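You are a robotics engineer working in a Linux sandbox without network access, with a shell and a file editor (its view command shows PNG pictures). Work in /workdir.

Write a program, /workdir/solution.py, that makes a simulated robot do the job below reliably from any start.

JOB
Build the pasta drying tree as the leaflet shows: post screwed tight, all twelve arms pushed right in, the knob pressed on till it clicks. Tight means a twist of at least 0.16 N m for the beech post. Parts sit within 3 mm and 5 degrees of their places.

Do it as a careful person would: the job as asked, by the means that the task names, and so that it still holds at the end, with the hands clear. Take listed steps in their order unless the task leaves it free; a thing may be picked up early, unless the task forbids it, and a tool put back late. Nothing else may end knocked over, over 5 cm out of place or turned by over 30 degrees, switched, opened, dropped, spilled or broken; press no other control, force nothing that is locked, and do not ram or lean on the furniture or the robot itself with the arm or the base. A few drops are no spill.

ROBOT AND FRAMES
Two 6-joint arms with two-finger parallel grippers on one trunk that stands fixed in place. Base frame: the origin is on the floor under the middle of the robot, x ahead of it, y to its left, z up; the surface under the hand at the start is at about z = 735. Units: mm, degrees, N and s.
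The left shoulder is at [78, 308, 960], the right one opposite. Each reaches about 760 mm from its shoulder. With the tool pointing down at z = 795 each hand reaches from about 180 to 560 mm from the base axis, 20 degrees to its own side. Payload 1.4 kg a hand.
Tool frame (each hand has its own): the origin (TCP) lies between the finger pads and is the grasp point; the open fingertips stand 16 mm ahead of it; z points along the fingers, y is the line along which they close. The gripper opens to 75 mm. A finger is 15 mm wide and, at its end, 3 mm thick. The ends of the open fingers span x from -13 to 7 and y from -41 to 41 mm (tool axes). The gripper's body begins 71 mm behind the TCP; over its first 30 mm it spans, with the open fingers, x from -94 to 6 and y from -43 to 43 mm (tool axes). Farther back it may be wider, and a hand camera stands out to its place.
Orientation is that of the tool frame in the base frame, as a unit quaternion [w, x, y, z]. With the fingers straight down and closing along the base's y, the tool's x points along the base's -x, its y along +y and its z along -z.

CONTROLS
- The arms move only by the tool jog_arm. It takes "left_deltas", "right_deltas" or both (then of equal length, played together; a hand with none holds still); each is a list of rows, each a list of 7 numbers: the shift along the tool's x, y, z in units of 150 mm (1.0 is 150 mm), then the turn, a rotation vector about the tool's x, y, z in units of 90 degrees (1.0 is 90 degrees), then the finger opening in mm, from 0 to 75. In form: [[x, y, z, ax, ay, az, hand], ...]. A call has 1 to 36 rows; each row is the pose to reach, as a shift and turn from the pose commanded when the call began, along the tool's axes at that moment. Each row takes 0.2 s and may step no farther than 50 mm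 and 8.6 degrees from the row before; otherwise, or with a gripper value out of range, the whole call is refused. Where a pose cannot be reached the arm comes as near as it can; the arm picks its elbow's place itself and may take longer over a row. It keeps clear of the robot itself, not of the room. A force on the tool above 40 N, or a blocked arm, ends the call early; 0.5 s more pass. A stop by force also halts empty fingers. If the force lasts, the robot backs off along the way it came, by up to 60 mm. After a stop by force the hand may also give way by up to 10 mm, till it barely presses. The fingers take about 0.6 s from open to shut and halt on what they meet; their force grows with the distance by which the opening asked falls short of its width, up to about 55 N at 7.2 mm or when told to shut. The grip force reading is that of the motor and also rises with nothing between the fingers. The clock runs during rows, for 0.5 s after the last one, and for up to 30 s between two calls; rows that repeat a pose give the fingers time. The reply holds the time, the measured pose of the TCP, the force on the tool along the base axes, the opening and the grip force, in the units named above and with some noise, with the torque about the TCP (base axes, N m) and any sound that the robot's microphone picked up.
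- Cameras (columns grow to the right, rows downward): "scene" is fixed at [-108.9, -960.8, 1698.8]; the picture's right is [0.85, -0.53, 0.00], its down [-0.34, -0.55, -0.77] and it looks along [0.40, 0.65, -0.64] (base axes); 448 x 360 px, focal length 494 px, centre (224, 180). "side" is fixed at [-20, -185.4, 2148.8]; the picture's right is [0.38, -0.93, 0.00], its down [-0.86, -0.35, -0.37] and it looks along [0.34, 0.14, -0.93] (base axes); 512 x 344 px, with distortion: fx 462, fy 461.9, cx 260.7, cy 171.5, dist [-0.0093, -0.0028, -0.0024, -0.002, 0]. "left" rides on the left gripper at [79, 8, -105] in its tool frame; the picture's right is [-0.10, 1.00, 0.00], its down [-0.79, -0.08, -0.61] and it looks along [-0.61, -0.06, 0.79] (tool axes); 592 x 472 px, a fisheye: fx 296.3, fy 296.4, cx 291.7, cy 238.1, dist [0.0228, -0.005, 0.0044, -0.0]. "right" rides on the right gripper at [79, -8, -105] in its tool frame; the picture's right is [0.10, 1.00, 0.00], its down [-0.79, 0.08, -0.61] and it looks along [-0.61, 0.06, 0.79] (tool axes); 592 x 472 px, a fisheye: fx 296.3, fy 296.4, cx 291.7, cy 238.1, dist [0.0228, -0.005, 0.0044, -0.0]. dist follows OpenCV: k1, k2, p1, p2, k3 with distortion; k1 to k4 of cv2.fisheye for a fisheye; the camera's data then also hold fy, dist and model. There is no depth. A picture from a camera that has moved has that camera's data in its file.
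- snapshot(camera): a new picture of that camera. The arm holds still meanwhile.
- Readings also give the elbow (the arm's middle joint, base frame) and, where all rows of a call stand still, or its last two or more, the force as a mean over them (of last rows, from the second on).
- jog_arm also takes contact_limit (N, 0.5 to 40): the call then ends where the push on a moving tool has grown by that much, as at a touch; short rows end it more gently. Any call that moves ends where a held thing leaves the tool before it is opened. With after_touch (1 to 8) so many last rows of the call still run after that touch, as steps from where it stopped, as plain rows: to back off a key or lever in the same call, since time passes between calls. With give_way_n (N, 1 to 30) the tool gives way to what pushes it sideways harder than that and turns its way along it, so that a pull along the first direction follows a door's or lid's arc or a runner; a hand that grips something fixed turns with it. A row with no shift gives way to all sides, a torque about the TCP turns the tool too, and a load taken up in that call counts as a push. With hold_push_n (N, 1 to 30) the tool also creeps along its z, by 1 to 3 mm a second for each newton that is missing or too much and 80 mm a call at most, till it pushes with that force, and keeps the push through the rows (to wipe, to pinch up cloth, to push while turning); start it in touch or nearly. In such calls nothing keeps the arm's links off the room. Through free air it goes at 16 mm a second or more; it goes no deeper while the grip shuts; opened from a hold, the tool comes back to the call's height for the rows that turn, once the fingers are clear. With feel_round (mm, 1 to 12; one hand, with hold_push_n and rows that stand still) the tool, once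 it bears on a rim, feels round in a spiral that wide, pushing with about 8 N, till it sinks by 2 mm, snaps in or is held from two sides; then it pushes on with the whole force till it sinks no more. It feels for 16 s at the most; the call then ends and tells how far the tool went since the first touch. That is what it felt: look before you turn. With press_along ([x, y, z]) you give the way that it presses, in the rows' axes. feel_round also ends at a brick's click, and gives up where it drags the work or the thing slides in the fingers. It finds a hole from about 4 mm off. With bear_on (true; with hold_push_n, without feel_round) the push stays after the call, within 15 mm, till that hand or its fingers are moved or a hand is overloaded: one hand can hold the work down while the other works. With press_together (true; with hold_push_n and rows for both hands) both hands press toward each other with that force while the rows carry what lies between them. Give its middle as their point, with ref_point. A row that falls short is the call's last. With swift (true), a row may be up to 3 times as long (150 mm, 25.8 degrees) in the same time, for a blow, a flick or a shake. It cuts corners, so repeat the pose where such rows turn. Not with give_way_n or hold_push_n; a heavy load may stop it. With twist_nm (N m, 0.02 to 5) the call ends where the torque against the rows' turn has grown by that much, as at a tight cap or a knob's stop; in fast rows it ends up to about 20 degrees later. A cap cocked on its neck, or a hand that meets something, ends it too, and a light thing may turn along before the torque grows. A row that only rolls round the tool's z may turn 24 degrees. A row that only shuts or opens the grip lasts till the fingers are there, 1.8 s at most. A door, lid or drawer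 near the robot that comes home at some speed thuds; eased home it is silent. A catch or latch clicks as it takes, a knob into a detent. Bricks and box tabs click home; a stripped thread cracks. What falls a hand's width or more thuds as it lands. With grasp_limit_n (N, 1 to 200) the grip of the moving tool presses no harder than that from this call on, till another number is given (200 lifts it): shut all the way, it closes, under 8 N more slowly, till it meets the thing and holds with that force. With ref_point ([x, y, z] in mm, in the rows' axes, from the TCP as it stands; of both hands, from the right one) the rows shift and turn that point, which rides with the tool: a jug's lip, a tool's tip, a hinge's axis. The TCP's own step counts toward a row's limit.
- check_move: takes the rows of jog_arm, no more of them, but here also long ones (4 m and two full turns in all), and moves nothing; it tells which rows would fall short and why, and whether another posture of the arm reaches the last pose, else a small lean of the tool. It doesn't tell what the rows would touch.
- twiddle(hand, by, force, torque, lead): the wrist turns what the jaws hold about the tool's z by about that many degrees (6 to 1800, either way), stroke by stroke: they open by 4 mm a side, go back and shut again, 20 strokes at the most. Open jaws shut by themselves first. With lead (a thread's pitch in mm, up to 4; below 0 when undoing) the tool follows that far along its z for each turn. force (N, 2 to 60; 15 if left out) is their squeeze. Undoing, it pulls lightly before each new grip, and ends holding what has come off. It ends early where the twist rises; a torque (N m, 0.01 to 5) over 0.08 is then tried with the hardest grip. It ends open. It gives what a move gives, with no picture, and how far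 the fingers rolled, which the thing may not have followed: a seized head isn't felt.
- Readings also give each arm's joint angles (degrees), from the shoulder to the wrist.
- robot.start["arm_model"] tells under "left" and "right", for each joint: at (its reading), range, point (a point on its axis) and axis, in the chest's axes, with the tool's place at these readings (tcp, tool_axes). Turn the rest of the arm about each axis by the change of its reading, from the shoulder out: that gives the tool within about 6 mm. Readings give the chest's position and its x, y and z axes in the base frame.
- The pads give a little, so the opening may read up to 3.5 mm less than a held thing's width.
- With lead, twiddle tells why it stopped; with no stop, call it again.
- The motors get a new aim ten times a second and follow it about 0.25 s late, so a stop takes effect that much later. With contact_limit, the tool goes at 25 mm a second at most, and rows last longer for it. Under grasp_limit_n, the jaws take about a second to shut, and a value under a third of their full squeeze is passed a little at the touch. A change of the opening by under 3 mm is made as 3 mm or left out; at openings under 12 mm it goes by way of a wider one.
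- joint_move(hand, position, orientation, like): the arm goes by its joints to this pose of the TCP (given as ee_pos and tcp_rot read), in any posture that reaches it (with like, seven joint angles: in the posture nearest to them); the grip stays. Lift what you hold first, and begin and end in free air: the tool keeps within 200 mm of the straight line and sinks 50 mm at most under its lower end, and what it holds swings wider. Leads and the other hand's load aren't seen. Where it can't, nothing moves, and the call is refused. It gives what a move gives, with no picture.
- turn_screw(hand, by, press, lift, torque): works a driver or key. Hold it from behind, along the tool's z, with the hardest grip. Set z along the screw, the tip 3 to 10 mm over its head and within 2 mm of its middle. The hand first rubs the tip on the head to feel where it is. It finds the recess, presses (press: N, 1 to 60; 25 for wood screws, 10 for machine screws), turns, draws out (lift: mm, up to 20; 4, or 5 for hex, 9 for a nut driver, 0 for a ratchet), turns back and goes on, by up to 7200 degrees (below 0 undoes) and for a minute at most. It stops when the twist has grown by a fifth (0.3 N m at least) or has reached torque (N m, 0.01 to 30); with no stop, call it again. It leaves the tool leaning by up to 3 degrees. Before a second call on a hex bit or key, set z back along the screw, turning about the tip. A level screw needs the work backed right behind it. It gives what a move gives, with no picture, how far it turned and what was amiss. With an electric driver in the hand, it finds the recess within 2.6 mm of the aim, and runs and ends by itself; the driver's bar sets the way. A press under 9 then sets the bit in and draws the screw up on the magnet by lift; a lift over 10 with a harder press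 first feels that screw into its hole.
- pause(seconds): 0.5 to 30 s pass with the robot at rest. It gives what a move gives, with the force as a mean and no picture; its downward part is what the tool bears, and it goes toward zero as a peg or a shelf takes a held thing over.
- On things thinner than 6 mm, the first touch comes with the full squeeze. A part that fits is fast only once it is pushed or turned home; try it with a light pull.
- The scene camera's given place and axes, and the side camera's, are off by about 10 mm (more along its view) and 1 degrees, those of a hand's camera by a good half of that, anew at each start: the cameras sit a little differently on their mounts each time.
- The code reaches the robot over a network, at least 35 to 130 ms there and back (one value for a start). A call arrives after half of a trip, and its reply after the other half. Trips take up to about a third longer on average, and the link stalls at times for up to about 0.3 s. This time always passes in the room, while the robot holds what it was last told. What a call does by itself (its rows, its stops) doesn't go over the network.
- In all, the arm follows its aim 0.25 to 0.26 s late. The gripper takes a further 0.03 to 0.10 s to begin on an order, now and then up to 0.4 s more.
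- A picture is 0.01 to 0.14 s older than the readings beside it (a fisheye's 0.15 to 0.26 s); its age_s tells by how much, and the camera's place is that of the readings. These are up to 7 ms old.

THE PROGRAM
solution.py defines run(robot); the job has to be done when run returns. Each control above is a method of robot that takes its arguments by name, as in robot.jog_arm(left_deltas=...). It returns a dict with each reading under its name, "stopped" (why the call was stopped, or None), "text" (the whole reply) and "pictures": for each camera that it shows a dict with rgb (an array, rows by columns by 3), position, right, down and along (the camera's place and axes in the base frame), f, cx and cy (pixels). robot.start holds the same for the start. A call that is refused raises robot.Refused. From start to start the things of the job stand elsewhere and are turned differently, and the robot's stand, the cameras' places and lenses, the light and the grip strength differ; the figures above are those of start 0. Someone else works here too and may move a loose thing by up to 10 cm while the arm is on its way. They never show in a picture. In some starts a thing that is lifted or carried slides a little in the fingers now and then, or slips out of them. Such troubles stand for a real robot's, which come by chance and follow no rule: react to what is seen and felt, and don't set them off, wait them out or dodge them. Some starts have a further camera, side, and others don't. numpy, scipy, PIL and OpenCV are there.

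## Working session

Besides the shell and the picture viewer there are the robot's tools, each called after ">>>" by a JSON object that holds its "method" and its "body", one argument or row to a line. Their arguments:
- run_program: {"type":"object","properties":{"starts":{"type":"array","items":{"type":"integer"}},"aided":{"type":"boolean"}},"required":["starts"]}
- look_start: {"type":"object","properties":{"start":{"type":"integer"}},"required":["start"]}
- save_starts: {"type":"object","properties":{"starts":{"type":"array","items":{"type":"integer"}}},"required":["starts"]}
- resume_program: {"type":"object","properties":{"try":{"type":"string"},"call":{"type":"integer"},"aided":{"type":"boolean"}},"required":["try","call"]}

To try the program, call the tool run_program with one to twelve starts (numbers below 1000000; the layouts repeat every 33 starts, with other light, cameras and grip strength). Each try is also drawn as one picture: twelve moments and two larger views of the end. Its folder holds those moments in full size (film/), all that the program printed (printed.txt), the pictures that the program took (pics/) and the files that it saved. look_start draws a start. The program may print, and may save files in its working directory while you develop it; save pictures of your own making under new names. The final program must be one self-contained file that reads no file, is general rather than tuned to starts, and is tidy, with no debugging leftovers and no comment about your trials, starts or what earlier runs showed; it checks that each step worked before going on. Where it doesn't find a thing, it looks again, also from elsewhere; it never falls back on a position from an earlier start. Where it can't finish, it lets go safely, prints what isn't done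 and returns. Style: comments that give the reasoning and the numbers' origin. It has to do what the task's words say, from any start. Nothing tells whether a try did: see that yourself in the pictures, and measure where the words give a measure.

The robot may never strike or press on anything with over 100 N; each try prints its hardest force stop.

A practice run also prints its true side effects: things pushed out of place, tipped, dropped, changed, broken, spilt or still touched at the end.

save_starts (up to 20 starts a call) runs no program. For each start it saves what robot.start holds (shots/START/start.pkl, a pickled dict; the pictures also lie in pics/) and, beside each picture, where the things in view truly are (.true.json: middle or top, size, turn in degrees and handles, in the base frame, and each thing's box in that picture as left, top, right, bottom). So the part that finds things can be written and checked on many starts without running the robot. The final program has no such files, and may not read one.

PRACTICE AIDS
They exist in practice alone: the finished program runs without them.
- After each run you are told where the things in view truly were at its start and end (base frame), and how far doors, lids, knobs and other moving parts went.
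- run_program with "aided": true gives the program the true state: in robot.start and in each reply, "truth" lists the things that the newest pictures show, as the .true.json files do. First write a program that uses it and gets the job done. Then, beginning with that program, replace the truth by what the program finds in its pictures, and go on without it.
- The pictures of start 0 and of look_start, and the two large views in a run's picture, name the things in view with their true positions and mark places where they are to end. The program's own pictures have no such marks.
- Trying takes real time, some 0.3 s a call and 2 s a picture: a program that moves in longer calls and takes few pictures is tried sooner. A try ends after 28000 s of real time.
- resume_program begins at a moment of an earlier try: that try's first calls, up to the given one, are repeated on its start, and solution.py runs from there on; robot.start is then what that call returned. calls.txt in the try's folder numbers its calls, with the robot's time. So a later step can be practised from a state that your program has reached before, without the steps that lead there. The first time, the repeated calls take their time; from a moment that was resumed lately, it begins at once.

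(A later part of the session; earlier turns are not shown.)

```bash
cd /workdir && cat src/p4_job.py
```

```text
# ---------------------------------------------------------------- handling

# Joint readings from which the two cameras see the whole table from some 40 cm up. The wrist
# turns both ways between them, so that its errors can be told from the other joints'.
SURVEY = np.array([[-5, -5, 92, 86, 90, 0], [5, 12, 78, 72, 95, 75],
                   [30, 5, 85, 70, 90, 0], [-5, 10, 80, 78, 85, -80]], float)
REST = np.array([-35.0, 0, 90, 85, 90, 0])      # out to the side, clear of the tree and the other arm
HOVER = 60.0                                    # how far short of a grasp the hand stops to look
SPARE = 18.0                                    # how much wider than a thing the fingers open
AROUND = np.arange(0, 360, 15)


def knob_grasps(turns, pitches, back=4):
    """By the ball; at pitch 0 from straight above a standing knob."""
    turn, pitch = combinations(turns, pitches)
    return backed(frame(pointing(turn, pitch), BALL_Z * Z), back)


def rod_grasps(turns, heights, leans, backs=(4,), flips=(0,)):
    """From the side of the post or a dowel, leaning towards its origin; at turn 0 along its x."""
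    turn, height, lean, back, flip = combinations(turns, heights, leans, backs, flips)
    return backed(frame(pointing(turn, 90 - lean, flip), height[:, None] * Z), back)


def flat(shift, turn):
    """The spread of a thing that rests at a known height."""
    return np.array([shift, shift, 0.4, 0.1, 0.1, turn])


class Handler(Rig):
    """Picks things up and puts them down."""

    passing = None                              # a thing that is only being taken elsewhere

    def scene(self, *first):
        """The things worth fitting to a picture, these ones first."""
        return list(first) + [t for t in self.things
                              if t.solids and t.pose is not None and not t.holder and t not in first]

    def check(self, arm, thing, complaint):
        """Looks at a thing and its surroundings; it has to be where it is thought to be."""
        if (self.look(arm, *self.scene(thing))[1][0] or 0) < 0.5:
            raise Mishap(f"the {thing.name} {complaint}")

    def free_table(self, without):
        """For each cell, the distance to anything on the table but these things."""
        return np.minimum(self.clutter, distance_to(covered(self.solids(without, frames=True), 0)))

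    def rest(self, *arms):
        self.travel({arm: REST for arm in arms if norm(arm.told - REST) > 4})

    def take(self, picks):
        """Grips things, {arm: (thing, grasp in its frame)}, after a last look at each from close by."""
        self.rest(*(arm for arm in self.arms if arm not in picks and not self.held(arm)))
        goals = {arm: arm.reading_for(backed(thing.pose @ grasp, HOVER)) for arm, (thing, grasp) in picks.items()}
        self.travel(goals, min(75, max(thing.width for thing, _ in picks.values()) + SPARE))
        moves = {}
        for arm, (thing, grasp) in picks.items():
            self.loosen(thing, thing.freedom * [1, 1, 1, 0.5, 0.5, 0.5])
            self.check(arm, thing, "is not where it was")
            halfway = self.line(arm, backed(thing.pose @ grasp, HOVER / 2))
            rows = self.rows(arm, np.vstack([halfway, self.line(arm, thing.pose @ grasp, halfway[-1])]), STEADY)
            moves[arm] = rows + rows[-1:]
        if not self.play(moves):
            raise Mishap("a hand met something on its way to a grasp")
        self.settle({arm: thing.pose @ grasp for arm, (thing, grasp) in picks.items()}, 2.5)
        # A finger that bears on the table would rub as it shuts.
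        self.glide({arm: shifted(arm.tool(), 1.5 * Z) for arm in picks if arm.force[2] > 10}, GENTLE)
        self.squeeze({arm: 0 for arm in picks}, grasp_limit_n=200)
        missed = [arm for arm, (thing, _) in picks.items() if abs(arm.width + 1 - thing.width) > 3]
        for arm, (thing, grasp) in picks.items():
            if arm not in missed:
                # The flat pads bring what they close on into their middle plane, the tool's y = 0.
                pose, height = inv(arm.tool()) @ thing.pose, grasp[2, 3]
                axis = unit(pose[:3, 2] * [1, 0, 1])
                pose = along(axis, carry(pose, height * Z) * [1, 0, 1] - height * axis, pose[:3, 0])
                self.put(thing, arm.tool() @ pose, 0.3 * np.ones(6), arm)
                self.loosen(thing, [1, 0, 1, 0, 0.7, 0], arm.tool()[:3, :3])
                arm.load = thing.weight
        if missed:
            raise Mishap(f"the {missed[0].name} hand missed the {picks[missed[0]][0].name}")

    def lift(self, arms, by=45):
        """Lifts what the hands hold straight up, and sees how it sits in the fingers."""
        paths = {arm: self.line(arm, shifted(arm.tool(), by * Z), relative=True) for arm in arms}
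        self.play({arm: self.rows(arm, self.within_reach(arm, path), STEADY) for arm, path in paths.items()})
        for arm in arms:
            self.see_held(self.picture(arm))

    def see_held(self, view):
        """Fits what a hand holds. It can slide between the pads, so a poor fit is tried more widely."""
        thing, = self.held(view.arm)
        for slide in (0, 5, 12):
            self.loosen(thing, [slide, 0, slide, 0, slide, 0], view.arm.tool()[:3, :3])
            fit = self.see(view, thing, 0.6)
            if fit is None or fit >= 0.6:
                break

    def let_go(self, arm, spread, pose=None):
        """From now on the held thing stands by itself; the fingers have yet to open."""
        thing, = self.held(arm)
        self.put(thing, thing.world() if pose is None else pose, spread)
        arm.load = 0.0

    def withdraw(self, *arms):
        """Opens the fingers and backs them off."""
        moves = {}
        for arm in arms:
            opening = min(75, arm.width + SPARE) if arm.grip == 0 else arm.grip
            path = self.within_reach(arm, self.line(arm, backed(arm.tool(), HOVER), arm.read), opening)
            moves[arm] = [(arm.read, arm.grip)] + [(arm.read, opening)] * 3 + self.rows(arm, path, BRISK, opening)
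            moves[arm] += moves[arm][-1:]
        if self.play(moves):
            self.catch_up(arms)

    def plan(self, thing, grasps, targets, costs):
        """The arm, grasp and target with which a thing is best moved; None if there are none."""
        best, opening = (-np.inf, None), thing.width + SPARE
        for arm in self.arms:
            if self.held(arm):
                continue
            picking = self.ease(arm, thing.pose @ grasps, [thing], opening, (0, HOVER))
            picking -= 0.4 * thing.weight * abs(grasps[:, 2, 3] - thing.solids[0].b[2] / 2)
            order = [i for i in np.argsort(-picking)[:150] if picking[i] > -np.inf]
            tools = targets @ grasps[order][:, None]
            hope = picking[order][:, None] - costs + np.minimum(leeway(arm.rough_reading_for(tools)), 20)
            for i, j in [np.unravel_index(np.argsort(-hope, None)[:700], hope.shape)] if order else []:
                score = picking[order][i] - costs[j] + self.ease(arm, tools[i, j], [thing], opening, (0, HOVER))
                k = score.argmax()
                if score[k] > best[0]:
                    best = score[k], (arm, grasps[order[i[k]]], targets[j[k]])
        dbg("plan", thing.name, best[0], best[1] and (best[1][0].name, place(best[1][2]), (thing.pose @ best[1][1])[:3, 2], (best[1][2] @ best[1][1])[:3, 2]))  #D
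        return best[1]

    def put_down(self, arm, target):
        thing, = self.held(arm)
        self.travel({arm: arm.reading_for(shifted(target @ inv(thing.pose), 35 * Z))})
        self.glide({arm: shifted(target @ inv(thing.pose), -0.5 * Z)}, 10, relative=True)
        self.let_go(arm, [4, 4, 1, 1, 1, 4], target)
        self.withdraw(arm)

    def move(self, thing, arm, grasp, target):
        """Picks a thing up and puts it down on the table again."""
        self.passing = thing
        self.take({arm: (thing, grasp)})
        self.lift([arm])
        self.put_down(arm, target)
        self.passing = None
        self.check(arm, thing, "did not stay as it was put down")

    def places(self, thing, lying):
        """Poses on free table, lying (with x down) or standing, and what their nearness to things costs."""
        length, radius = thing.solids[-1].b[2] * lying, thing.width / 2
        x, y, turn = combinations(np.arange(240, 580, 30), np.arange(-480, 490, 30), np.arange(0, 360, 30))
        middles = np.c_[x, y, 0 * x + TABLE + lying * (radius - 0.5)]
        under = middles + np.linspace(-0.5, 0.5, 9)[:, None, None] * length * heading(turn)
        free = self.free_table([thing])[cell_of(under)].min(0) - radius
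        poses = frame(spin(2, turn) @ along(X if lying else Z, x=-Z)[:3, :3], under[0])
        cost = np.maximum(0, 45 - free) + norm(middles - place(thing.world())) / 30
        return poses[free > 15], cost[free > 15]

    def lay_down(self, thing, grasps, next_grasps, takers):
        """Lays a round thing in the open, where one of these arms finds one of the next grasps easy."""
        targets, cost = self.places(thing, True)
        order = np.argsort(cost)[:1200]
        targets, cost = targets[order], cost[order]
        cost -= np.max([self.ease(arm, targets @ grasp, [thing], thing.width + SPARE, (0, HOVER))
                        for arm in takers for grasp in next_grasps], 0)
        order = np.argsort(cost)[:300:3]
        roll = inv(along(thing.pose[:3, 2], place(thing.pose), -Z)) @ thing.pose
        plan = self.plan(thing, grasps, targets[order] @ roll, cost[order])
        if plan is None:
            raise Mishap(f"no way to move the {thing.name}")
        self.move(thing, *plan)

    def put_away(self, arm):
        """Puts what a hand holds on the table, standing or lying as it now is."""
        thing, = self.held(arm)
        now = thing.world()
        lying = now[2, 2] < 0.7
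        targets, cost = self.places(thing, lying)
        order = np.argsort(cost)[:600]
        targets = targets[order] @ (inv(along(now[:3, 2], place(now), -Z)) @ now if lying else frame())
        for above in (0, 4, 8, 16):             # the fingers may reach below a thin thing
            score = self.ease(arm, shifted(targets, above * Z) @ inv(thing.pose), [thing], thing.width + SPARE)
            if score.max() > -np.inf:
                return self.put_down(arm, shifted(targets[np.argmax(score - cost[order])], above * Z))
        raise Mishap(f"no place to put the {thing.name} down")
```

```bash
cd /workdir && sed -n 1,250p src/p5_post.py
```

```text
# ---------------------------------------------------------------- the job

FOOT_DRAG = 7.0                                 # N that slide the foot over the table
STROKE_LEAN = 19.0                              # with more, the gripper's body would touch the post
STROKE_GRASP = rod_grasps([0], [85], [STROKE_LEAN])[0]      # low, so that a stroke cannot tip the foot
CLUTCH = 30.0                                   # N of grip: turns the foot along, slips before it strips
THREAD_TURN = 1080.0                            # the thread is three turns long
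FACING = 15.0                                   # a level is fitted with its holes so far left of the y axis
# Near the outer end and inside the rack's rail; the second depth takes a dowel off the bare table.
DOWEL_GRASPS = rod_grasps([0], (104, 95), (33, 27), (4, 12), [180])
ROLL = 7.0                                      # for each level up, the hands roll so much forwards
END_FOR_END = frame(spin(0, 180), DOWEL_L * Z)
TRIES_A_STEP, MISHAPS = 6, 20                   # when to give up


class Job(Handler):

    def __init__(self, robot):
        super().__init__(robot)
        self.racks = {arm: self.add("rack", RACK, RACK_RAILS) for arm in self.arms}
        self.foot = self.add("foot", FOOT, STUD, width=2 * STUD_R)
        self.post = self.add("post", POST, width=2 * POST_R, weight=0.26)
        self.knob = self.add("knob", KNOB, width=2 * BALL_R)
        self.foot.fast = True
        self.tree = None                        # foot and post once they are joined, and all that is added
        self.dowels = []                        # the arms that are not yet part of the tree
        self.spot = None                        # where the tree is built
        self.screwed, self.tight, self.level, self.capped = 0.0, False, 0, False

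    def retire(self, *things):
        for thing in things:
            self.things.remove(thing)

    # ---- finding

    def review(self, views, *things):
        """Fits things to pictures taken before; for each, how well it fits the best of them."""
        best = np.zeros(len(things))
        for view in views:
            self.drift(view.arm, view.q)
            best = np.maximum(best, [self.see(view, thing, doubt=False) or 0 for thing in things])
        return best

    def adopt(self, thing, guesses, views, spread):
        """Takes the likeliest of the guessed poses and fits it."""
        thing.pose = None
        if guesses:
            self.put(thing, max(guesses, key=lambda pose: sum(v.likeness(thing, pose) for v in views)), spread)
            if self.review(views, thing) > 0.7:
                return True
        thing.pose = None
        return False

    def find_racks(self, views):
        """A rack's six dowels make a known pattern, which calibrates the arm above it."""
        for arm, rack in self.racks.items():
            own = [view for view in views if view.arm is arm]
            pose, best = guess_rack(own, arm.side)
            if pose is None:
                raise Mishap(f"the {arm.name} rack was not found")
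            self.put(rack, pose, flat(4, 2))
            self.drift(arm, best.q)
            self.tie(rack, best)
            self.review(sorted(own, key=lambda view: norm(view.q - best.q)), rack)
        if self.review(views, *self.racks.values()).min() < 0.65:
            raise Mishap("the racks were not found")
        for rack in self.racks.values():
            for _, a, b, _ in rack.solids_at(rack.pose):
                self.dowels.append(self.add("dowel", DOWEL, width=2 * DOWEL_R))
                self.put(self.dowels[-1], along(b - a, a, -Z), flat(1, 0.3))
                self.loosen(self.dowels[-1], [0, 0, 5, 0, 0, 0], self.dowels[-1].pose[:3, :3])
            rack.solids = []

    def find_foot(self, views):
        return self.adopt(self.foot, guess_foot(views), views, flat(8, 0.1))

    def find_post(self, views):
        post = self.post
        post.solids, post.holes = POST[:1], []
        found = self.adopt(post, guess_post(views, self.solids([post], frames=True)), views, [6, 6, 5, 2, 2, 2])
        post.solids, post.holes = list(POST), list(HOLES)
        if not found:
            return False
        pose, score = turned_to_holes(views, post.pose, HOLES, may_flip=post.pose[2, 2] < 0.5)
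        self.put(post, pose, [3, 3, 3, 1, 1, 1])
        self.loosen(post, [0, 0, 2, 0, 0, 3], pose[:3, :3])
        return score > 0.8 and self.review(views, post) > 0.7

    def find_knob(self, views):
        return self.adopt(self.knob, guess_knob(views), views, [4, 4, 1, 3, 3, 10])

    def find_tree(self, views):
        """The foot tells where the tree is; its arms, or else its holes, tell how it is turned."""
        tree = self.tree
        whole = Thing("tree", tree.solids + tree.frame)

        def best_turned(poses, turns):
            return max((pose @ frame(spin(2, turn)) for pose in poses for turn in turns if self.level or not turn),
                       key=lambda pose: sum(view.likeness(whole, pose) for view in views))

        last = tree.pose
        guess = best_turned([last] + [shifted(foot, FOOT_H * Z) for foot in guess_foot(views)], range(0, 180, 6))
        if not self.adopt(tree, [guess], views, flat(8, 3)):
            self.put(tree, last, flat(8, 5))    # much of it may be hidden; the next close look will tell
        elif self.level:
            tree.pose = best_turned([tree.pose], np.arange(-6, 7, 1.5))
        elif self.tight and not self.find_holes(views):
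            raise Mishap("the post's holes were not found")

    def find_dowel(self, dowel, views):
        """A lost arm lies somewhere, or sticks in one of the holes in hand."""
        guesses = guess_dowel(views, self.solids(frames=True))
        if self.tight and self.level < len(HOLE_Z):
            guesses += [self.tree.pose @ in_hole(self.level, half, depth) for half in (0, 1) for depth in (10, HOLE_DEPTH)
                        if not any(d.pose is not None and d.fast and norm(place(
                            inv(self.tree.pose @ in_hole(self.level, half, depth)) @ d.world())) < 20 for d in self.dowels)]
        found = self.adopt(dowel, guesses, views, [4, 4, 4, 3, 3, 3])
        dowel.fast = found and place(dowel.pose)[2] > TABLE + HOLE_Z[0]
        return found

    def find_holes(self, views):
        tree = self.tree
        pose, score = turned_to_holes(views, tree.pose, HOLES, may_flip=False)
        dbg("hole slide", pose[2, 3] - tree.pose[2, 3])  #D
        tree.pose, tree.holes = frame(pose[:3, :3], place(tree.pose)), list(HOLES)
        self.loosen(tree, [0, 0, 0, 0, 0, 4])
        return score > 0.25 and self.review(views, tree) > 0.5

    def map_table(self, views):
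        """Where low things lie that are not tracked, or the table ends, and where the leaflet is."""
        bare = np.max([from_above([view], TABLE)["table"] for view in views], 0) > 0.6
        bare |= covered(self.solids(frames=True), 7)
        other = cv2.morphologyEx(np.uint8(~bare), cv2.MORPH_OPEN, np.ones((3, 3))) > 0
        self.clutter = distance_to(other)
        # The leaflet leans away, so from here it covers the plane from its lower edge backwards.
        white = (from_above(views, TABLE)["marble"] > 0.5) & other & (GRID[..., 0] > 520)
        self.leaflet = distance_to(cv2.morphologyEx(np.uint8(white), cv2.MORPH_OPEN, np.ones((7, 7))) > 0)

    def survey(self):
        """Looks over the whole table, and searches anew for whatever is not where it was."""
        views = []
        for q in SURVEY:
            goals = {}
            for arm in self.arms:               # each as low as the tree and what the hand holds allow
                poses = (q + self.variety * self.random.uniform(-1, 1, 6) * [1, 0.5, 0.5, 0, 1, 3]
                         + np.outer(np.arange(6), [-4, -3, -7, 6, 0, 0]))
                goals[arm] = poses[np.minimum(self.clearance(arm, poses, width=75, partner=()), 30).argmax()]
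            self.travel(goals, 75)
            for arm in self.arms:
                views.append(self.picture(arm))
                if not self.held(arm):
                    self.see_fingers(views[-1])
        if any(rack.solids for rack in self.racks.values()):
            self.find_racks(views)
        if self.tree:
            self.find_tree(views)
        known = [thing for thing in self.scene() if thing is not self.tree]
        for thing in known:
            self.loosen(thing, 3 * thing.freedom)
        for thing, fit in zip(known, self.review(views, *known)):
            if fit < 0.65:
                thing.pose = None
        for thing, find in ((self.foot, self.find_foot), (self.post, self.find_post), (self.knob, self.find_knob)):
            if thing in self.things and thing.pose is None and not find(views):
                thing.pose = None
                raise Mishap(f"the {thing.name} was not found")
        for dowel in self.dowels:
            if dowel.pose is None and not self.find_dowel(dowel, views):
                break
        self.map_table(views)
        if self.tree is None:
            self.spot = self.work_spot([self.knob, self.post])

    # ---- making room

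    def work_spot(self, without):
        """Where both arms reach well, clear of the racks, with a free way for the foot to get there."""
        x, y = combinations(np.arange(330, 470, 10), np.arange(-130, 140, 10))
        spots, now = np.c_[x, y, 0 * x + TABLE], place(self.foot.pose)
        free = self.free_table([self.foot] + without) - FOOT_R
        way = free[cell_of(now + np.linspace(0, 1, 15)[:, None, None] * (spots - now))]
        wanted = np.minimum(12, free[cell_of(now)] + np.linspace(0, 30, 15))[:, None]
        dowels = [s for dowel in self.dowels if dowel.pose is not None for s in dowel.solids_at(dowel.pose)]
        apart = np.min([to_segment(spots, s.a, s.b) for s in dowels], 0)
        cost = (20 * np.maximum(0, wanted - way).max(0) + np.maximum(0, 220 - apart)
                + (x - 390) ** 2 / 100 + y ** 2 / 400 + 0.05 * norm(spots - now))
        dbg("spot", spots[cost.argmin()], cost.min(), apart[cost.argmin()], way[:, cost.argmin()].min())  #D
        return spots[cost.argmin()]

    def park_knob(self):
        """Stands the knob up where the tree's arms will not overhang it.

        A lying knob is taken aslant one way and set down aslant the other way. Where its
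        surroundings forbid that, it is first laid down in the open.
        """
        knob = self.knob
        foot = place((self.tree or self.foot).pose)
        for _ in range(4):
            x, y = combinations(np.arange(240, 540, 20), np.arange(-540, 550, 20))
            spots = np.vstack([np.c_[x, y, 0 * x + TABLE], np.r_[place(knob.pose)[:2], TABLE]])
            short = np.maximum.reduce([260 - norm(spots - self.spot), 130 - to_segment(spots, foot, self.spot),
                                       75 - self.free_table([knob])[cell_of(spots)], 0 * spots[:, 0]])
            stands = knob.pose[2, 2] > 0.9
            if stands and short[-1] < short.min() + 25:
                return
            cost = short + norm(spots - place(knob.pose)) / 25
            good = [i for i in np.argsort(cost) if short[i] < short.min() + 15]
            turn, i = combinations(np.arange(0, 360, 30), good[:120:4])
            plan = self.plan(knob, knob_grasps(AROUND, (0, 15, 30) if stands else (-52, -47, -42, 42, 47, 52)),
                             frame(spin(2, turn), spots[i]), cost[i])
            if plan:
                self.move(knob, *plan)
            else:
                pitches = np.outer([1, -1], [60, 75, 90, 105, 120, 135]).ravel()
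                self.lay_down(knob, knob_grasps(np.arange(0, 360, 7.5), pitches, 8), knob_grasps([0], [52]), self.arms)
        raise Mishap("the knob would not stand")

    def stud_grasp(self, arm, to):
        """The best grasp of the stud by the fingertips for dragging the foot to a place, and its ease.

        The stud slides along the pads, so they had better close along the way.
        """
        turn, pitch, roll = combinations(np.arange(-90, 91, 15), (0, 15, 30, 40, 48), (0, -45, 45, -90, 90))
        grasps = backed(frame(pointing(turn, pitch, roll), (FOOT_H + 9) * Z), 10)
        score = np.min([self.ease(arm, frame(p=at) @ grasps, [self.foot], 30, (0, HOVER))
                        for at in np.linspace(place(self.foot.pose), to, 4)], 0) - pitch / 8 - abs(roll) / 20
        score += 10 * abs(grasps[:, :3, 1] @ unit(to - place(self.foot.pose)))
        return inv(frame(self.foot.pose[:3, :3])) @ grasps[score.argmax()], score.max()

    def slide_foot(self, arm, to):
        """Drags the foot by its stud, taking a third of its weight off the table."""
        foot = self.foot
        for near_enough in (20, 20, 30):
            if norm(to - place(foot.pose)) < near_enough:
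                return
            grasp, score = self.stud_grasp(arm, to)
            if score == -np.inf:
                raise Mishap("the foot is out of reach")
            self.take({arm: (foot, grasp)})
            way = (to - place(foot.world())) * [1, 1, 0]
            goal = shifted(arm.tool(), way)
            path = self.line(arm, goal)
            rows = self.rows(arm, np.vstack([path[0], pushing(arm, path, FOOT_DRAG * unit(way) + 3 * Z)]), 15)
            if self.play({arm: rows + rows[-1:]}) and norm(place(goal - arm.tool())) > 6:
                self.glide({arm: shifted(arm.tool(), place(goal - arm.tool()) * [1, 1, 0])}, 10, relative=True)
            self.let_go(arm, flat(8, 0.1), frame(p=np.r_[place(arm.tool() @ inv(grasp))[:2], TABLE]))
            self.withdraw(arm)
            self.check(arm, foot, "got away")
```

```bash
cd /workdir && sed -n 250,471p src/p5_post.py
```

```text
            self.check(arm, foot, "got away")
        if norm(to - place(foot.pose)) > 30:
            raise Mishap("the foot did not slide to its place")

    # ---- setting one thing on another

    def centre_over(self, arm, base, height):
        """Holds a thing 5 mm over a point on the base's axis, and returns the tool's pose for touching it.

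        One view tells depth poorly, so the other hand looks from two sides.
        """
        thing, = self.held(arm)
        helper = self.other(arm)
        self.loosen(thing, [1, 0.5, 1, 0.5, 1, 0.5], arm.tool()[:3, :3])
        view = self.picture(arm)
        self.see_held(view)
        self.see(view, base)
        unlike = [(azimuth(arm.tool()[:3, 2]), 15)]
        for turn in range(6):
            if turn < 2:
                self.travel({helper: self.viewpoint(helper, carry(base.pose, (height + 15) * Z), 110, unlike)}, 75)
                unlike.append((azimuth(helper.tool()[:3, 2]), 80))
            fits = [fit or 0 for fit in self.look(helper, base, thing)[1]]
            if fits[0] < 0.5:
                raise Mishap(f"the {base.name} is not where it was")
            if fits[1] < 0.5:
                self.loosen(thing, [3, 0.5, 3, 0.5, 3, 0.5], arm.tool()[:3, :3])
            now = thing.world()
            goal = along(Z, carry(base.pose, (height + (5 if turn else 12)) * Z), now[:3, 0])
            off = gap(now, goal)
            dbg(thing.name, "off", off)  #D
            if turn > 1 and fits[1] >= 0.5 and norm(off[:2]) < 1.5 and norm(off[3:]) < 1.5:
                return shifted(goal, -5 * Z) @ inv(thing.pose)
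            self.glide({arm: goal @ inv(thing.pose)}, GENTLE, relative=True)
        raise Mishap(f"the {thing.name} could not be centred")

    def feel(self, seats, force, wide):
        """Rows that take tools to poses and circle there with a light push; seats: {arm: (pose, way)}.

        Friction holds a tip still, so the circles are wider than the offset that they find.
        """
        moves = {}
        for arm, (seat, way) in seats.items():
            count = np.arange(20)
            radii = wide * np.minimum(np.minimum(count / 9, 1), (19 - count) / 3)
            circles = (radii[:, None] * heading(55 * count)) @ along(way)[:3, :3].T
            path = np.vstack([paced(self.line(arm, seat, arm.q), 3),
                              pushing(arm, np.array([arm.reading_for(shifted(seat, by)) for by in circles]), force * way)])
            moves[arm] = [(q + arm.told - arm.q, 0) for q in path]
        return moves

    def holds(self, arm):
        """Tries what was just set on with a light pull; if it has taken, the foot's 9 N keep it down."""
        low = arm.tool()
        self.play({arm: [(pushing(arm, arm.q, pull * Z), 0) for pull in (0, 4, 8, 8, 8)]})
        dbg("rise", (arm.tool() - low)[2, 3])  #D
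        if (arm.tool() - low)[2, 3] < 7:
            self.play({arm: [(arm.reading_for(low), 0)] * 2})
            return True
        self.glide({arm: shifted(low, 25 * Z)})
        return False

    # ---- the post

    def stroke_range(self, arm, grasp, at):
        """The widest clockwise run (120 at most) in which a hand can hold the upright post: span, start."""
        turns = np.arange(270, -271, -10)
        tools = frame(spin(2, turns), at) @ grasp
        q = arm.rough_reading_for(tools)
        good = (leeway(q) > 8) & (self.ease(arm, tools, [self.post, self.foot, self.tree], 75) > 25)
        (span, start), begin = (0, 0), 0
        for i in range(1, len(turns)):
            if not (good[i] and good[i - 1] and abs(q[i] - q[i - 1]).max() < 25):
                begin = i
            span, start = max((span, start), (turns[begin] - turns[i], turns[begin]))
        return min(span, 120), start - max(0, span - 120) / 2

    def plan_post(self):
        """The arm and the grasp that can both pick the post up and start it on its thread, or None."""
        best = (40, None)
        for arm in self.arms:
            for height, lean in zip(*combinations(np.arange(65, 190, 15), (STROKE_LEAN, 5))):
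                span = self.stroke_range(arm, rod_grasps([0], [height], [lean])[0], self.spot + FOOT_H * Z)[0]
                grasps = rod_grasps(np.arange(0, 360, 10), [height], [lean])
                tools = self.post.pose @ grasps
                score = (self.ease(arm, tools, [self.post], 2 * POST_R + SPARE, (0, HOVER)) - 12 * tools[:, 2, 2]
                         + span / 6 + lean / 4 - abs(height - 90) / 10)
                if span >= 50 and score.max() > best[0]:
                    best = score.max(), (arm, grasps[score.argmax()])
                    note = height, lean, span  #D
        dbg("post plan", best[0], best[1] and (best[1][0].name, note))  #D
        return best[1]

    def holding_upright(self, arm, at, part):
        """Joint readings that hold the post upright at a place, so far through a stroke; and its span."""
        grasp = inv(self.post.pose)
        grasp = frame(spin(2, -azimuth(grasp[:3, 2]))) @ grasp
        span, start = self.stroke_range(arm, grasp, at)
        if span == 0:
            raise Mishap("the post cannot be held upright")
        return arm.reading_for(frame(spin(2, start - part * span), at) @ grasp), span

    def fetch_post(self):
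        foot, post = self.foot, self.post
        reach = {arm: self.stud_grasp(arm, place(foot.pose))[1] for arm in self.arms}
        if min(reach.values()) < 25:
            # Only one hand gets at the foot, and that one may be needed for the post.
            self.slide_foot(max(reach, key=reach.get), self.work_spot([]))
            self.spot = self.work_spot([post])
        plan = self.plan_post()
        if plan is None:
            self.lay_down(post, rod_grasps(AROUND, np.arange(50, 200, 15), (-15, 0, 15), flips=(0, 180)),
                          rod_grasps([0], [95], [STROKE_LEAN]), self.arms)
            plan = self.plan_post()
        if plan is None:
            raise Mishap("the post is out of reach")
        self.take({plan[0]: (post, plan[1])})
        self.lift([plan[0]], 50)

    def mount_post(self):
        """Brings the foot to the work spot and starts the post on its thread."""
        foot, post = self.foot, self.post
        arm, helper = post.holder, self.other(post.holder)
        if norm(self.spot - place(foot.pose)) > 20:
            self.travel({arm: self.holding_upright(arm, np.array([400, 400 * arm.side, TABLE + 70]), 0.5)[0]})
            self.slide_foot(helper, self.spot)
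        for _ in range(3):
            self.rest(helper)
            q, span = self.holding_upright(arm, carry(foot.pose, (FOOT_H + STUD_H + 22) * Z), 0)
            self.travel({arm: q})
            seat = shifted(self.centre_over(arm, foot, FOOT_H + STUD_H), -2 * Z)
            self.rest(helper)
            lag, centre = arm.told - arm.q, place(seat @ post.pose)
            turning = pushing(arm, paced(self.arc(arm, seat, centre, -span, -Z), BRISK), -5 * Z)
            self.play({arm: self.feel({arm: (seat, -Z)}, 5, 3.5)[arm] + [(q + lag, 0) for q in turning]})
            if self.holds(arm):
                self.tree, self.screwed, arm.load = self.add("tree", TREE), span, 0.0
                self.put(self.tree, frame(p=np.r_[place(post.world())[:2], TABLE + FOOT_H]), flat(3, 0.1))
                self.retire(foot, post)
                return
        raise Mishap("the post does not take the thread")

    def swing_back(self, arm, start):
        """Opens the fingers round the post and takes them to where a stroke starts."""
        centre = place(self.tree.pose)
        back = wrap(start - azimuth(arm.tool()[:3, 2]) - 60) + 60
        ending = frame(spin(2, start - back), centre) @ STROKE_GRASP
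        path = np.vstack([self.line(arm, ending, arm.read), self.arc(arm, ending, centre, back)])
        self.play({arm: [(arm.read, 72)] * 2 + self.rows(arm, path, TRAVEL, 72)})

    def stroke(self, arm, start, angle, shift):
        """Grips the post and turns it clockwise."""
        centre = place(self.tree.pose)
        path = self.arc(arm, frame(spin(2, start), centre) @ STROKE_GRASP, centre, -angle, shift)
        self.play({arm: [(path[0], grip) for grip in (72, 52, 0, 0)] + self.rows(arm, path, 60, 0)},
                  grasp_limit_n=CLUTCH)
        dbg("twist", arm.torque)  #D
        if abs(arm.width + 1 - 2 * POST_R) > 4:
            raise Mishap(f"the {arm.name} hand missed the post")
        now = np.r_[place(arm.tool() @ inv(STROKE_GRASP))[:2], centre[2]]
        self.put(self.tree, frame(spin(2, -angle) @ self.tree.pose[:3, :3], now), flat(3, 8))

    def facing(self):
        """By how much the holes of the level in hand are turned left from the y axis."""
        return azimuth(self.tree.pose[:3, 0]) + HOLE_TURN * self.level - 90

    def screw_post(self):
        """Turns the post till the foot has twice turned along, and on till the lowest holes face the hands.

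        The foot's friction on the table, some 0.4 N m (12 N at about 50 mm, friction 0.7), is
        then the twist on the thread: well over the 0.16 N m asked. The other hand watches.
        """
        tree = self.tree
        ranges = {arm: self.stroke_range(arm, STROKE_GRASP, place(tree.pose)) for arm in self.arms}
        arm = max(self.arms, key=lambda arm: ranges[arm][0] + 25 * (arm.grip == 0))
        helper, (span, start) = self.other(arm), ranges[arm]
        if span < 40:
            raise Mishap("the post is out of reach")
        if helper.grip == 0:
            self.withdraw(helper)
        begin = frame(spin(2, start), place(tree.pose)) @ STROKE_GRASP
        if arm.grip:
            self.rest(helper)
            self.travel({arm: arm.reading_for(backed(begin, HOVER))}, 72)
            self.glide({arm: begin})
        else:
            self.swing_back(arm, start)
        sweep = self.arc(arm, begin, place(tree.pose), -span)[::6]
        self.travel({helper: self.viewpoint(helper, carry(tree.pose, 40 * Z), 140, partner=sweep)}, 75)
        before, angle, turned_along, share = None, span, 0, 0.7
        for _ in range(28):
            tree.holes = []
            view, (fit,) = self.look(helper, tree)
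            if (fit or 0) < 0.5:
                raise Mishap("the tree is not where it was")
            pattern = veins(view, place(tree.pose))
            turned = 0 if before is None else -turn_between(before, pattern)
            if turned_along:                    # the pads creep, so the tree makes only a share of a stroke
                share = np.clip(turned / angle, 0.35, 1)
            if turned > 12 and self.screwed > THREAD_TURN - 150:
                turned_along += 1
            self.tight |= turned_along > 1
            before, angle = pattern, span
            if self.tight:
                if not self.find_holes([view]):
                    raise Mishap("the post's holes were not found")
                left = (self.facing() - FACING + 15) % 180 - 15
                dbg("facing", wrap(self.facing(), 180), left, share)  #D
                if left < 10:
                    self.withdraw(arm)
                    self.rest(*self.arms)
                    return
                angle = min(span, (left - 3) / share)
            self.stroke(arm, start, angle, self.homeward(angle / 10) - (not turned_along) * THREAD_PITCH * angle / 360 * Z)
            self.screwed += angle
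            self.swing_back(arm, start)
        raise Mishap("the post does not get tight")

    def homeward(self, most):
        """A shift of the tree towards the work spot; while it turns it slides easily."""
        way = (self.spot - place(self.tree.pose)) * [1, 1, 0]
        return unit(way) * np.clip(norm(way) - 8, 0, most)
```

```bash
cd /workdir && cat src/p6_arms.py; cat src/dev_head.py src/dev_tail.py
```

```text
    # ---- the arms

    def mouth(self, arm):
        """The frame at the mouth of the hole that this hand fills next: z out of it, x down.

        For the high holes it is rolled, so that the fingers point forwards and the arm reaches.
        """
        holes = [self.tree.pose @ hole_frame(self.level, half) for half in (0, 1)]
        roll = spin(2, -arm.side * ROLL * self.level)
        return max(holes, key=lambda hole: arm.side * hole[1, 2]) @ frame(roll, POST_R * Z)

    def tip(self, arm, dowel):
        """Where a dowel's tip is in the frame of the hand's hole: z is below 0 inside."""
        return place(inv(self.mouth(arm)) @ dowel.world())

    def aim(self, arm, depth):
        """The tool's pose with its dowel so deep in the hole."""
        return backed(self.mouth(arm), depth) @ inv(self.held(arm)[0].pose)

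    def choose_dowel(self, arm, spoken_for):
        """The dowel, its pose (origin at the end that goes in) and the grasp that suit a hand best."""
        best = (-np.inf, None)
        loose = [d for d in self.dowels if d.pose is not None and not d.holder and d not in spoken_for]
        started = [d for d in loose if d.fast and norm(self.tip(arm, d)) < 25]
        for dowel in started or [d for d in loose if not d.fast]:
            for pose in [dowel.pose] if started else [dowel.pose, dowel.pose @ END_FOR_END]:
                pose = along(pose[:3, 2], place(pose), self.mouth(arm)[:3, 0] if started else -Z)
                middle = carry(pose, DOWEL_L / 2 * Z)
                score = self.ease(arm, pose @ DOWEL_GRASPS, [dowel], dowel.width + SPARE, (0, HOVER))
                # Near the tree first, before its arms grow over them; strays before they are knocked about.
                score += (-np.arange(len(score)) - 12 * (np.arange(len(score)) % 2) - norm(middle - self.spot) / 4
                          + 100 * (middle[2] < TABLE + 12) - 300 * (arm.side * middle[1] < -60))
                if score.max() > best[0]:
                    best = score.max(), (dowel, pose, DOWEL_GRASPS[score.argmax()])
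        if started and not best[1]:
            raise Mishap("an arm in its hole is out of reach")
        return best[1]

    def fetch_dowels(self):
        """Gives each hand a dowel, held aslant near its outer end.

        Where the robot's slab is in the way of that grasp, the dowel is first laid in the open.
        """
        for _ in range(4):
            picks = {}
            for arm in self.arms:
                if not self.held(arm):
                    picks[arm] = self.choose_dowel(arm, [pick[0] for pick in picks.values() if pick])
            for arm, pick in picks.items():
                own = [d for d in self.dowels if d.pose is not None and not d.holder and not d.fast
                       and not any(other and other[0] is d for hand, other in picks.items() if hand is not arm)]
                if not own and not pick:
                    raise Mishap("an arm is missing")
                if not pick or not pick[0].fast and arm.side * carry(pick[1], DOWEL_L / 2 * Z)[1] < -60:
                    dowel = min(own, key=lambda d: norm(carry(d.pose, DOWEL_L / 2 * Z) - self.spot - 150 * arm.side * Y)
                                + 10 * self.variety * self.random.normal())
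                    dowel.pose = along(dowel.pose[:3, 2], place(dowel.pose), -Z)
                    self.lay_down(dowel, rod_grasps([0], np.arange(45, 110, 15), (-15, 0, 15), [11], (0, 180)),
                                  DOWEL_GRASPS[1:2], [arm])
                    break
            else:
                for dowel, pose, _ in picks.values():
                    dowel.pose = pose
                if picks:
                    self.take({arm: (dowel, grasp) for arm, (dowel, _, grasp) in picks.items()})
                    self.lift([arm for arm, pick in picks.items() if not pick[0].fast])
                return
        raise Mishap("no arm could be fetched")

    def sight(self, arms):
        """Each hand looks along its dowel at the tree."""
        for arm in arms:
            view = self.picture(arm)
            if (self.see(view, self.tree) or 0) < 0.5:
                raise Mishap("the tree is not where it was")
            self.see_held(view)
            dbg("tip", arm.name, self.tip(arm, self.held(arm)[0]))  #D

    def line_up(self, arms):
        """Brings the dowels' tips to 4 mm before their holes. Held low at first, they show the holes."""
        self.travel({arm: arm.reading_for(shifted(self.aim(arm, -45), -3 * Z)) for arm in arms})
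        for arm in arms:
            self.loosen(self.held(arm)[0], [0.5, 0, 0.5, 0, 0.4, 0], arm.tool()[:3, :3])
        self.sight(arms)
        self.glide({arm: self.aim(arm, -12) for arm in arms}, STEADY, relative=True)
        self.sight(arms)
        self.glide({arm: self.aim(arm, -4) for arm in arms}, GENTLE, relative=True)
        self.settle({arm: self.aim(arm, -4) for arm in arms}, 1.5)

    def bear(self, seats, forces):
        """Pushes tools at their poses with one force after the other; seats: {arm: (pose, way)}."""
        self.play({arm: [(pushing(arm, arm.reading_for(seat), force * way), 0) for force in forces]
                   for arm, (seat, way) in seats.items()})

    def seats(self, arms, depth):
        return {arm: (self.aim(arm, depth), -self.mouth(arm)[:3, 2]) for arm in arms}

    def depths(self):
        depths = np.array([-self.tip(arm, self.held(arm)[0])[2] for arm in self.arms])
        dbg("depths", depths)  #D
        return depths

    def enter(self, arms):
        """Feels the dowels into their holes; one that meets the post instead is drawn back.

        Told to its full depth, a blocked one reads up to 7 mm deep by what yields, a free one over 13.
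        """
        self.bear(self.seats([arm for arm in self.arms if arm not in arms], HOLE_DEPTH), [0, 3])
        self.bear(self.seats(arms, 1), [0, 0, 2, 3, 3])
        self.play(self.feel(self.seats(arms, 2), 4, 4))
        self.bear(self.seats(self.arms, HOLE_DEPTH), [0, 0, 0])
        for arm, depth in zip(self.arms, self.depths()):
            self.held(arm)[0].fast = depth > 10
        self.glide({arm: self.aim(arm, -15) for arm in self.arms if not self.held(arm)[0].fast})

    def press_home(self):
        """Pushes both arms against the ends of their holes. If the tree gives way, the sum still holds."""
        for _ in range(3):
            seats = self.seats(self.arms, HOLE_DEPTH)
            self.bear(seats, [4, 9, 14, 14, 14])
            depths = self.depths()
            self.bear(seats, [8, 3, 3])
            if depths.sum() > 2 * HOLE_DEPTH + 0.5 and depths.min() > 12:
                return
            self.play(self.feel(seats, 6, 3))
        raise Mishap("an arm does not go right in")

    def turn_tree(self):
        """Holding it by two arms, turns the tree on, so that the next holes face the hands.

        It turns clockwise, which can only tighten the post.
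        """
        tree, centre = self.tree, place(self.tree.pose)
        angle = np.clip(wrap(self.facing(), 180) + HOLE_TURN - FACING, 0, 45)
        shift, moves = self.homeward(angle / 3), {}
        for arm in self.arms:
            path = paced(self.arc(arm, arm.tool(), centre, -angle, shift), STEADY)
            inward = unit((centre - place(chain(arm.side, path)[0])) * [1, 1, 0])
            moves[arm] = [(q, 0) for q in pushing(arm, path, 5 * inward + 2.5 * np.cross(Z, inward))]
            moves[arm] += [(pushing(arm, path[-1], 5 * inward[-1]), 0)]
        self.play(moves)
        ends = [carry(self.held(arm)[0].world(), DOWEL_L * Z) for arm in self.arms]
        turn = azimuth(ends[0] - ends[1]) - azimuth(self.mouth(self.arms[0])[:3, 2])
        self.put(tree, frame(spin(2, turn) @ tree.pose[:3, :3], np.r_[np.mean(ends, 0)[:2], centre[2]]), flat(4, 3))

    def fit_level(self):
        """Both hands push an arm in from opposite sides, so that each backs the post for the other."""
        tree = self.tree
        self.fetch_dowels()
        dowels = {arm: self.held(arm)[0] for arm in self.arms}
        for tried in range(5):
            outside = [arm for arm in self.arms if not dowels[arm].fast]
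            if not outside:
                break
            if tried == 4:
                raise Mishap("an arm does not find its hole")
            self.loosen(tree, flat(2, 1.5) * bool(tried))
            self.line_up(outside)
            checkpoint(self, f"lined{self.level}")  #D
            self.enter(outside)
        self.press_home()
        if self.level + 1 < len(HOLE_Z):
            self.turn_tree()
            self.press_home()
        for arm in self.arms:
            self.let_go(arm, [2, 2, 3, 2, 2, 1.5])
        self.loosen(tree, flat(2, 1.5))
        self.withdraw(*self.arms)
        for arm, dowel in dowels.items():
            fits = self.look(arm, tree, dowel)[1]
            dbg("left in", fits, self.tip(arm, dowel))  #D
            if min(fit or 0 for fit in fits) < 0.45 or self.tip(arm, dowel)[2] > 6 - HOLE_DEPTH:
                raise Mishap("an arm did not stay in its hole")
        for half, dowel in enumerate(dowels.values()):
            tree.frame += dowel.solids_at(in_hole(self.level, half))
            tree.holes.remove((self.level, half))
            self.dowels.remove(dowel)
            self.retire(dowel)
        self.level += 1
        dbg("level done", place(tree.pose), wrap(self.facing(), 180))  #D

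    # ---- the knob

    def fetch_knob(self, targets):
        """The more upright the hand, the less its wrist gives under the push."""
        if self.knob.pose[2, 2] < 0.9:
            self.park_knob()
        for pitches in ((18, 24), (32, 39, 46)):
            plan = self.plan(self.knob, knob_grasps(AROUND, pitches), targets, np.zeros(len(targets)))
            if plan:
                self.take({plan[0]: (self.knob, plan[1])})
                return self.lift([plan[0]])
        raise Mishap("the knob is out of reach")

    def click_on(self, arm, seat):
        """Feels the knob onto the spigot and presses ever harder till it clicks; False if it does not."""
        home, self.heard = {arm: (shifted(seat, -SPIGOT_H * Z), -Z)}, ""
        self.play(self.feel({arm: (shifted(seat, -2 * Z), -Z)}, 4, 3.5))
        dbg("felt", place(inv(self.tree.pose) @ self.knob.world()))  #D
        if place(inv(self.tree.pose) @ self.knob.world())[2] > POST_H + SPIGOT_H - 3:
            self.glide({arm: shifted(seat, 15 * Z)})
            return False
        for force in (12, 19, 26, 32, 38, 44):  # beyond that the wrist is wound up as far as it goes
            self.bear(home, [force - 4, force, force, force])
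            dbg("force", force, place(inv(self.tree.pose) @ self.knob.world()))  #D
            if self.heard or self.stopped:
                break
        self.bear(home, [] if self.stopped else np.linspace(force, 2, 5)[1:])
        return "snap" in self.heard or "click" in self.heard or self.holds(arm)

    def press_knob(self):
        knob, tree = self.knob, self.tree
        targets = frame(spin(2, AROUND), carry(tree.pose, (POST_H + SPIGOT_H + 20) * Z))
        if not knob.holder:
            self.fetch_knob(targets)
        arm, helper = knob.holder, self.other(knob.holder)
        self.rest(helper)
        tools = targets @ inv(knob.pose)
        score = self.ease(arm, tools, [], knob.width + SPARE, (0, HOVER)) + leeway(arm.rough_reading_for(tools))
        self.travel({arm: arm.reading_for(tools[score.argmax()])})
        if not any(self.click_on(arm, self.centre_over(arm, tree, POST_H + SPIGOT_H)) for _ in range(3)):
            raise Mishap("the knob does not click on")
        self.let_go(arm, [1, 1, 2, 1, 1, 1], tree.pose @ frame(p=POST_H * Z))
        self.withdraw(arm)
        self.loosen(tree, flat(1, 1))
        self.look(helper, tree)
        self.check(helper, knob, "did not stay on")
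        dbg("knob on", place(inv(tree.pose) @ knob.world()))  #D
        tree.frame += knob.solids_at(frame(p=POST_H * Z))
        self.retire(knob)
        self.capped = True

    # ---- the whole

    def erect_post(self):
        if not self.post.holder:
            self.park_knob()
            self.fetch_post()
        self.mount_post()

    def steps_left(self):
        """The leaflet's order: the post, the arms from the lowest level up, the knob."""
        askew = self.tight and self.level == 0 and abs(wrap(self.facing() - FACING, 180)) > 35
        steps = [(self.tree is None, self.erect_post, "the post is not on the foot"),
                 (not self.tight or askew, self.screw_post, "the post is not tight and turned to the hands"),
                 (self.level < len(HOLE_Z), self.fit_level, f"{2 * (len(HOLE_Z) - self.level)} arms are not in"),
                 (not self.capped, self.press_knob, "the knob is not on")]
        return [(step, lack) for due, step, lack in steps if due]

    def recover(self, giving_up=False):
        """Frees the hands from whatever is fast or lost; what they still carry they keep, if it is needed."""
        for arm in self.arms:
            for thing in self.held(arm):
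                now = thing.world()
                if arm.width < 0.6 * thing.width:
                    thing.pose = thing.holder = None
                    arm.load = 0.0
                elif thing.fast:
                    self.let_go(arm, [3, 3, 2, 1, 1, 2])
                elif self.clearance(arm, arm.read[None])[0] < 12:   # out of its hole, or else up
                    at_post = self.tree and norm(place(now - self.tree.pose)[:2]) < POST_R + 20
                    self.glide({arm: shifted(arm.tool(), 30 * (now[:3, 2] if at_post else Z))})
        self.withdraw(*(arm for arm in self.arms if not self.held(arm) and self.clearance(arm, arm.read[None])[0] < 30))
        for arm in self.arms:
            if self.held(arm) and (giving_up or self.held(arm)[0] is self.passing):
                self.put_away(arm)
            self.rest(arm)
        self.passing = None

    def attempt(self, *actions):
        """Does one thing after the other; False, and a word on why, where one of them fails."""
        try:
            for action in actions:
                action()
            return True
        except Exception as trouble:            # a refused call or a failed fit is a mishap like any other
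            print(f"Trouble: {trouble}.")
            dbg("MISHAP", _tb.format_exc()[-520:])  #D
            return False

    def next_step(self):
        checkpoint(self, f"{self.steps_left()[0][0].__name__}{self.level}")  #D
        self.steps_left()[0][0]()

    def finish(self):
        """Works through the steps. After a mishap the hands are freed and everything is looked for anew."""
        before, failures, mishaps = [self.survey], 0, 0
        while self.steps_left() and failures < TRIES_A_STEP and mishaps < MISHAPS:
            if self.attempt(*before, self.next_step):
                before, failures = [], 0
            else:
                before, failures, mishaps = [self.recover, self.survey], failures + 1, mishaps + 1
                if mishaps > 4: return  #D
            self.variety = 0.8 * max(0, failures - 1)
        any(self.attempt(lambda: self.recover(giving_up=True)) for _ in range(3))
        lacks = [lack for _, lack in self.steps_left()]
        print("Not done: " + "; ".join(lacks) + "." if lacks else "The tree is built.")


def run(robot):
    Job(robot).finish()

# ---- development only ----
DBG = dict(file=None, n=0, draw=None)
np.set_printoptions(precision=2, suppress=True, linewidth=220, legacy='1.25')
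def dbg(*a):
    if DBG['file']: print(f"[{DBG['n']}]", *[round(float(x), 2) if isinstance(x, (float, np.floating)) else x for x in a], file=DBG['file'], flush=True)
def dbg_see(view, thing, uv, fits, share, change, maha, res):
    dbg(f'  see {view.arm.name[0]} {thing.name} n={len(uv)} share={share:.2f} m={maha:.0f} res={np.median(abs(res[fits])) if fits.any() else 0:.2f}', change)
    if DBG['draw']: DBG['draw'](view, thing, uv, fits)
def dbg_play(rig, moves, reply, count, options):
    for arm in moves:
        dbg(f'play {arm.name[0]} rows={count} t={reply["time_s"]} at', place(arm.tool()).round(1), 'lag', gap(arm.tool(), arm.tool(arm.told)).round(1), 'F', arm.force, 'w', arm.width, options or '', reply['stopped'] or '', [(k, v) for k, v in reply.items() if not k.startswith(('left_', 'right_', 'chest', 'left j', 'right j')) and k not in ('stopped', 'text', 'time_s', 'pictures', 'truth') and not k.startswith('stop')] or '')
import pickle as _pickle, io as _io, zlib as _zlib, base64 as _b64
class _Pk(_pickle.Pickler):
    def persistent_id(s, o):
        if isinstance(o, type) and globals().get(o.__name__) is o and o.__module__ == Thing.__module__: return o.__name__
        if o is DBG.get('robot'): return '_robot'
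class _Un(_pickle.Unpickler):
    def persistent_load(s, k): return DBG['robot'] if k == '_robot' else globals()[k]
def checkpoint(job, tag):
    b = _io.BytesIO(); _Pk(b).dump(job); open(f'ck_{DBG["n"]}_{tag}.bin', 'wb').write(_zlib.compress(b.getvalue())); dbg('CHECKPOINT', tag)
def restore(data):
    return _Un(_io.BytesIO(_zlib.decompress(data))).load()


# ---- development wrapper ----
import json as _json, time as _time, traceback as _tb
class _Rec:
    def __init__(s, robot):
        s._r = robot; s.Refused = robot.Refused; s.start = robot.start; s.t0 = _time.time()
        s._f = open('calls.jsonl', 'w'); s._w('start', {}, robot.start)
    def _w(s, name, kw, r):
        d = {k: v for k, v in r.items() if k != 'pictures'}
        d['pictures'] = {c: {k: v for k, v in p.items() if k != 'rgb'} for c, p in r.get('pictures', {}).items()}
        s._f.write(_json.dumps(dict(n=DBG['n'], name=name, kw=kw, r=d, real=round(_time.time() - s.t0, 1)), default=lambda o: o.tolist()) + '\n'); s._f.flush()
        if name == 'snapshot' and r.get('truth'):
            th = r['truth']; th = th['things'] if isinstance(th, dict) else th
            line = ' '.join(t['name'][:5] + str([round(v) for v in (*t['centre'], t['yaw'], t['tilt'])]).replace(' ', '') for t in th if t['name'] in ('marble foot', 'beech post', 'red top knob') or (t['name'] == 'dowel arm' and t['centre'][2] != 757))
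            if line != DBG.get('truth'): dbg('TRUTH', line)
            DBG['truth'] = line
    def __getattr__(s, name):
        if name.startswith('__'): raise AttributeError(name)
        def call(**kw):
            DBG['n'] += 1
            try: r = getattr(s._r, name)(**kw)
            except s.Refused as e:
                s._w(name, kw, {'refused': str(e)}); raise
            s._w(name, kw, r); return r
        return call
_run = run
def run(robot):
    DBG['file'] = open('dbg.txt', 'w'); DBG['n'] = globals().get('FIRST_CALL', 0); DBG['robot'] = rec = _Rec(robot)
    try:
        job = restore(_b64.b64decode(STATE)) if 'STATE' in globals() else None
        if 'experiment' in globals(): experiment(job or Job(rec))
        elif job: job.finish()
        else: _run(rec)
    except Exception:
        dbg(_tb.format_exc()); print(_tb.format_exc()[-500:])
```

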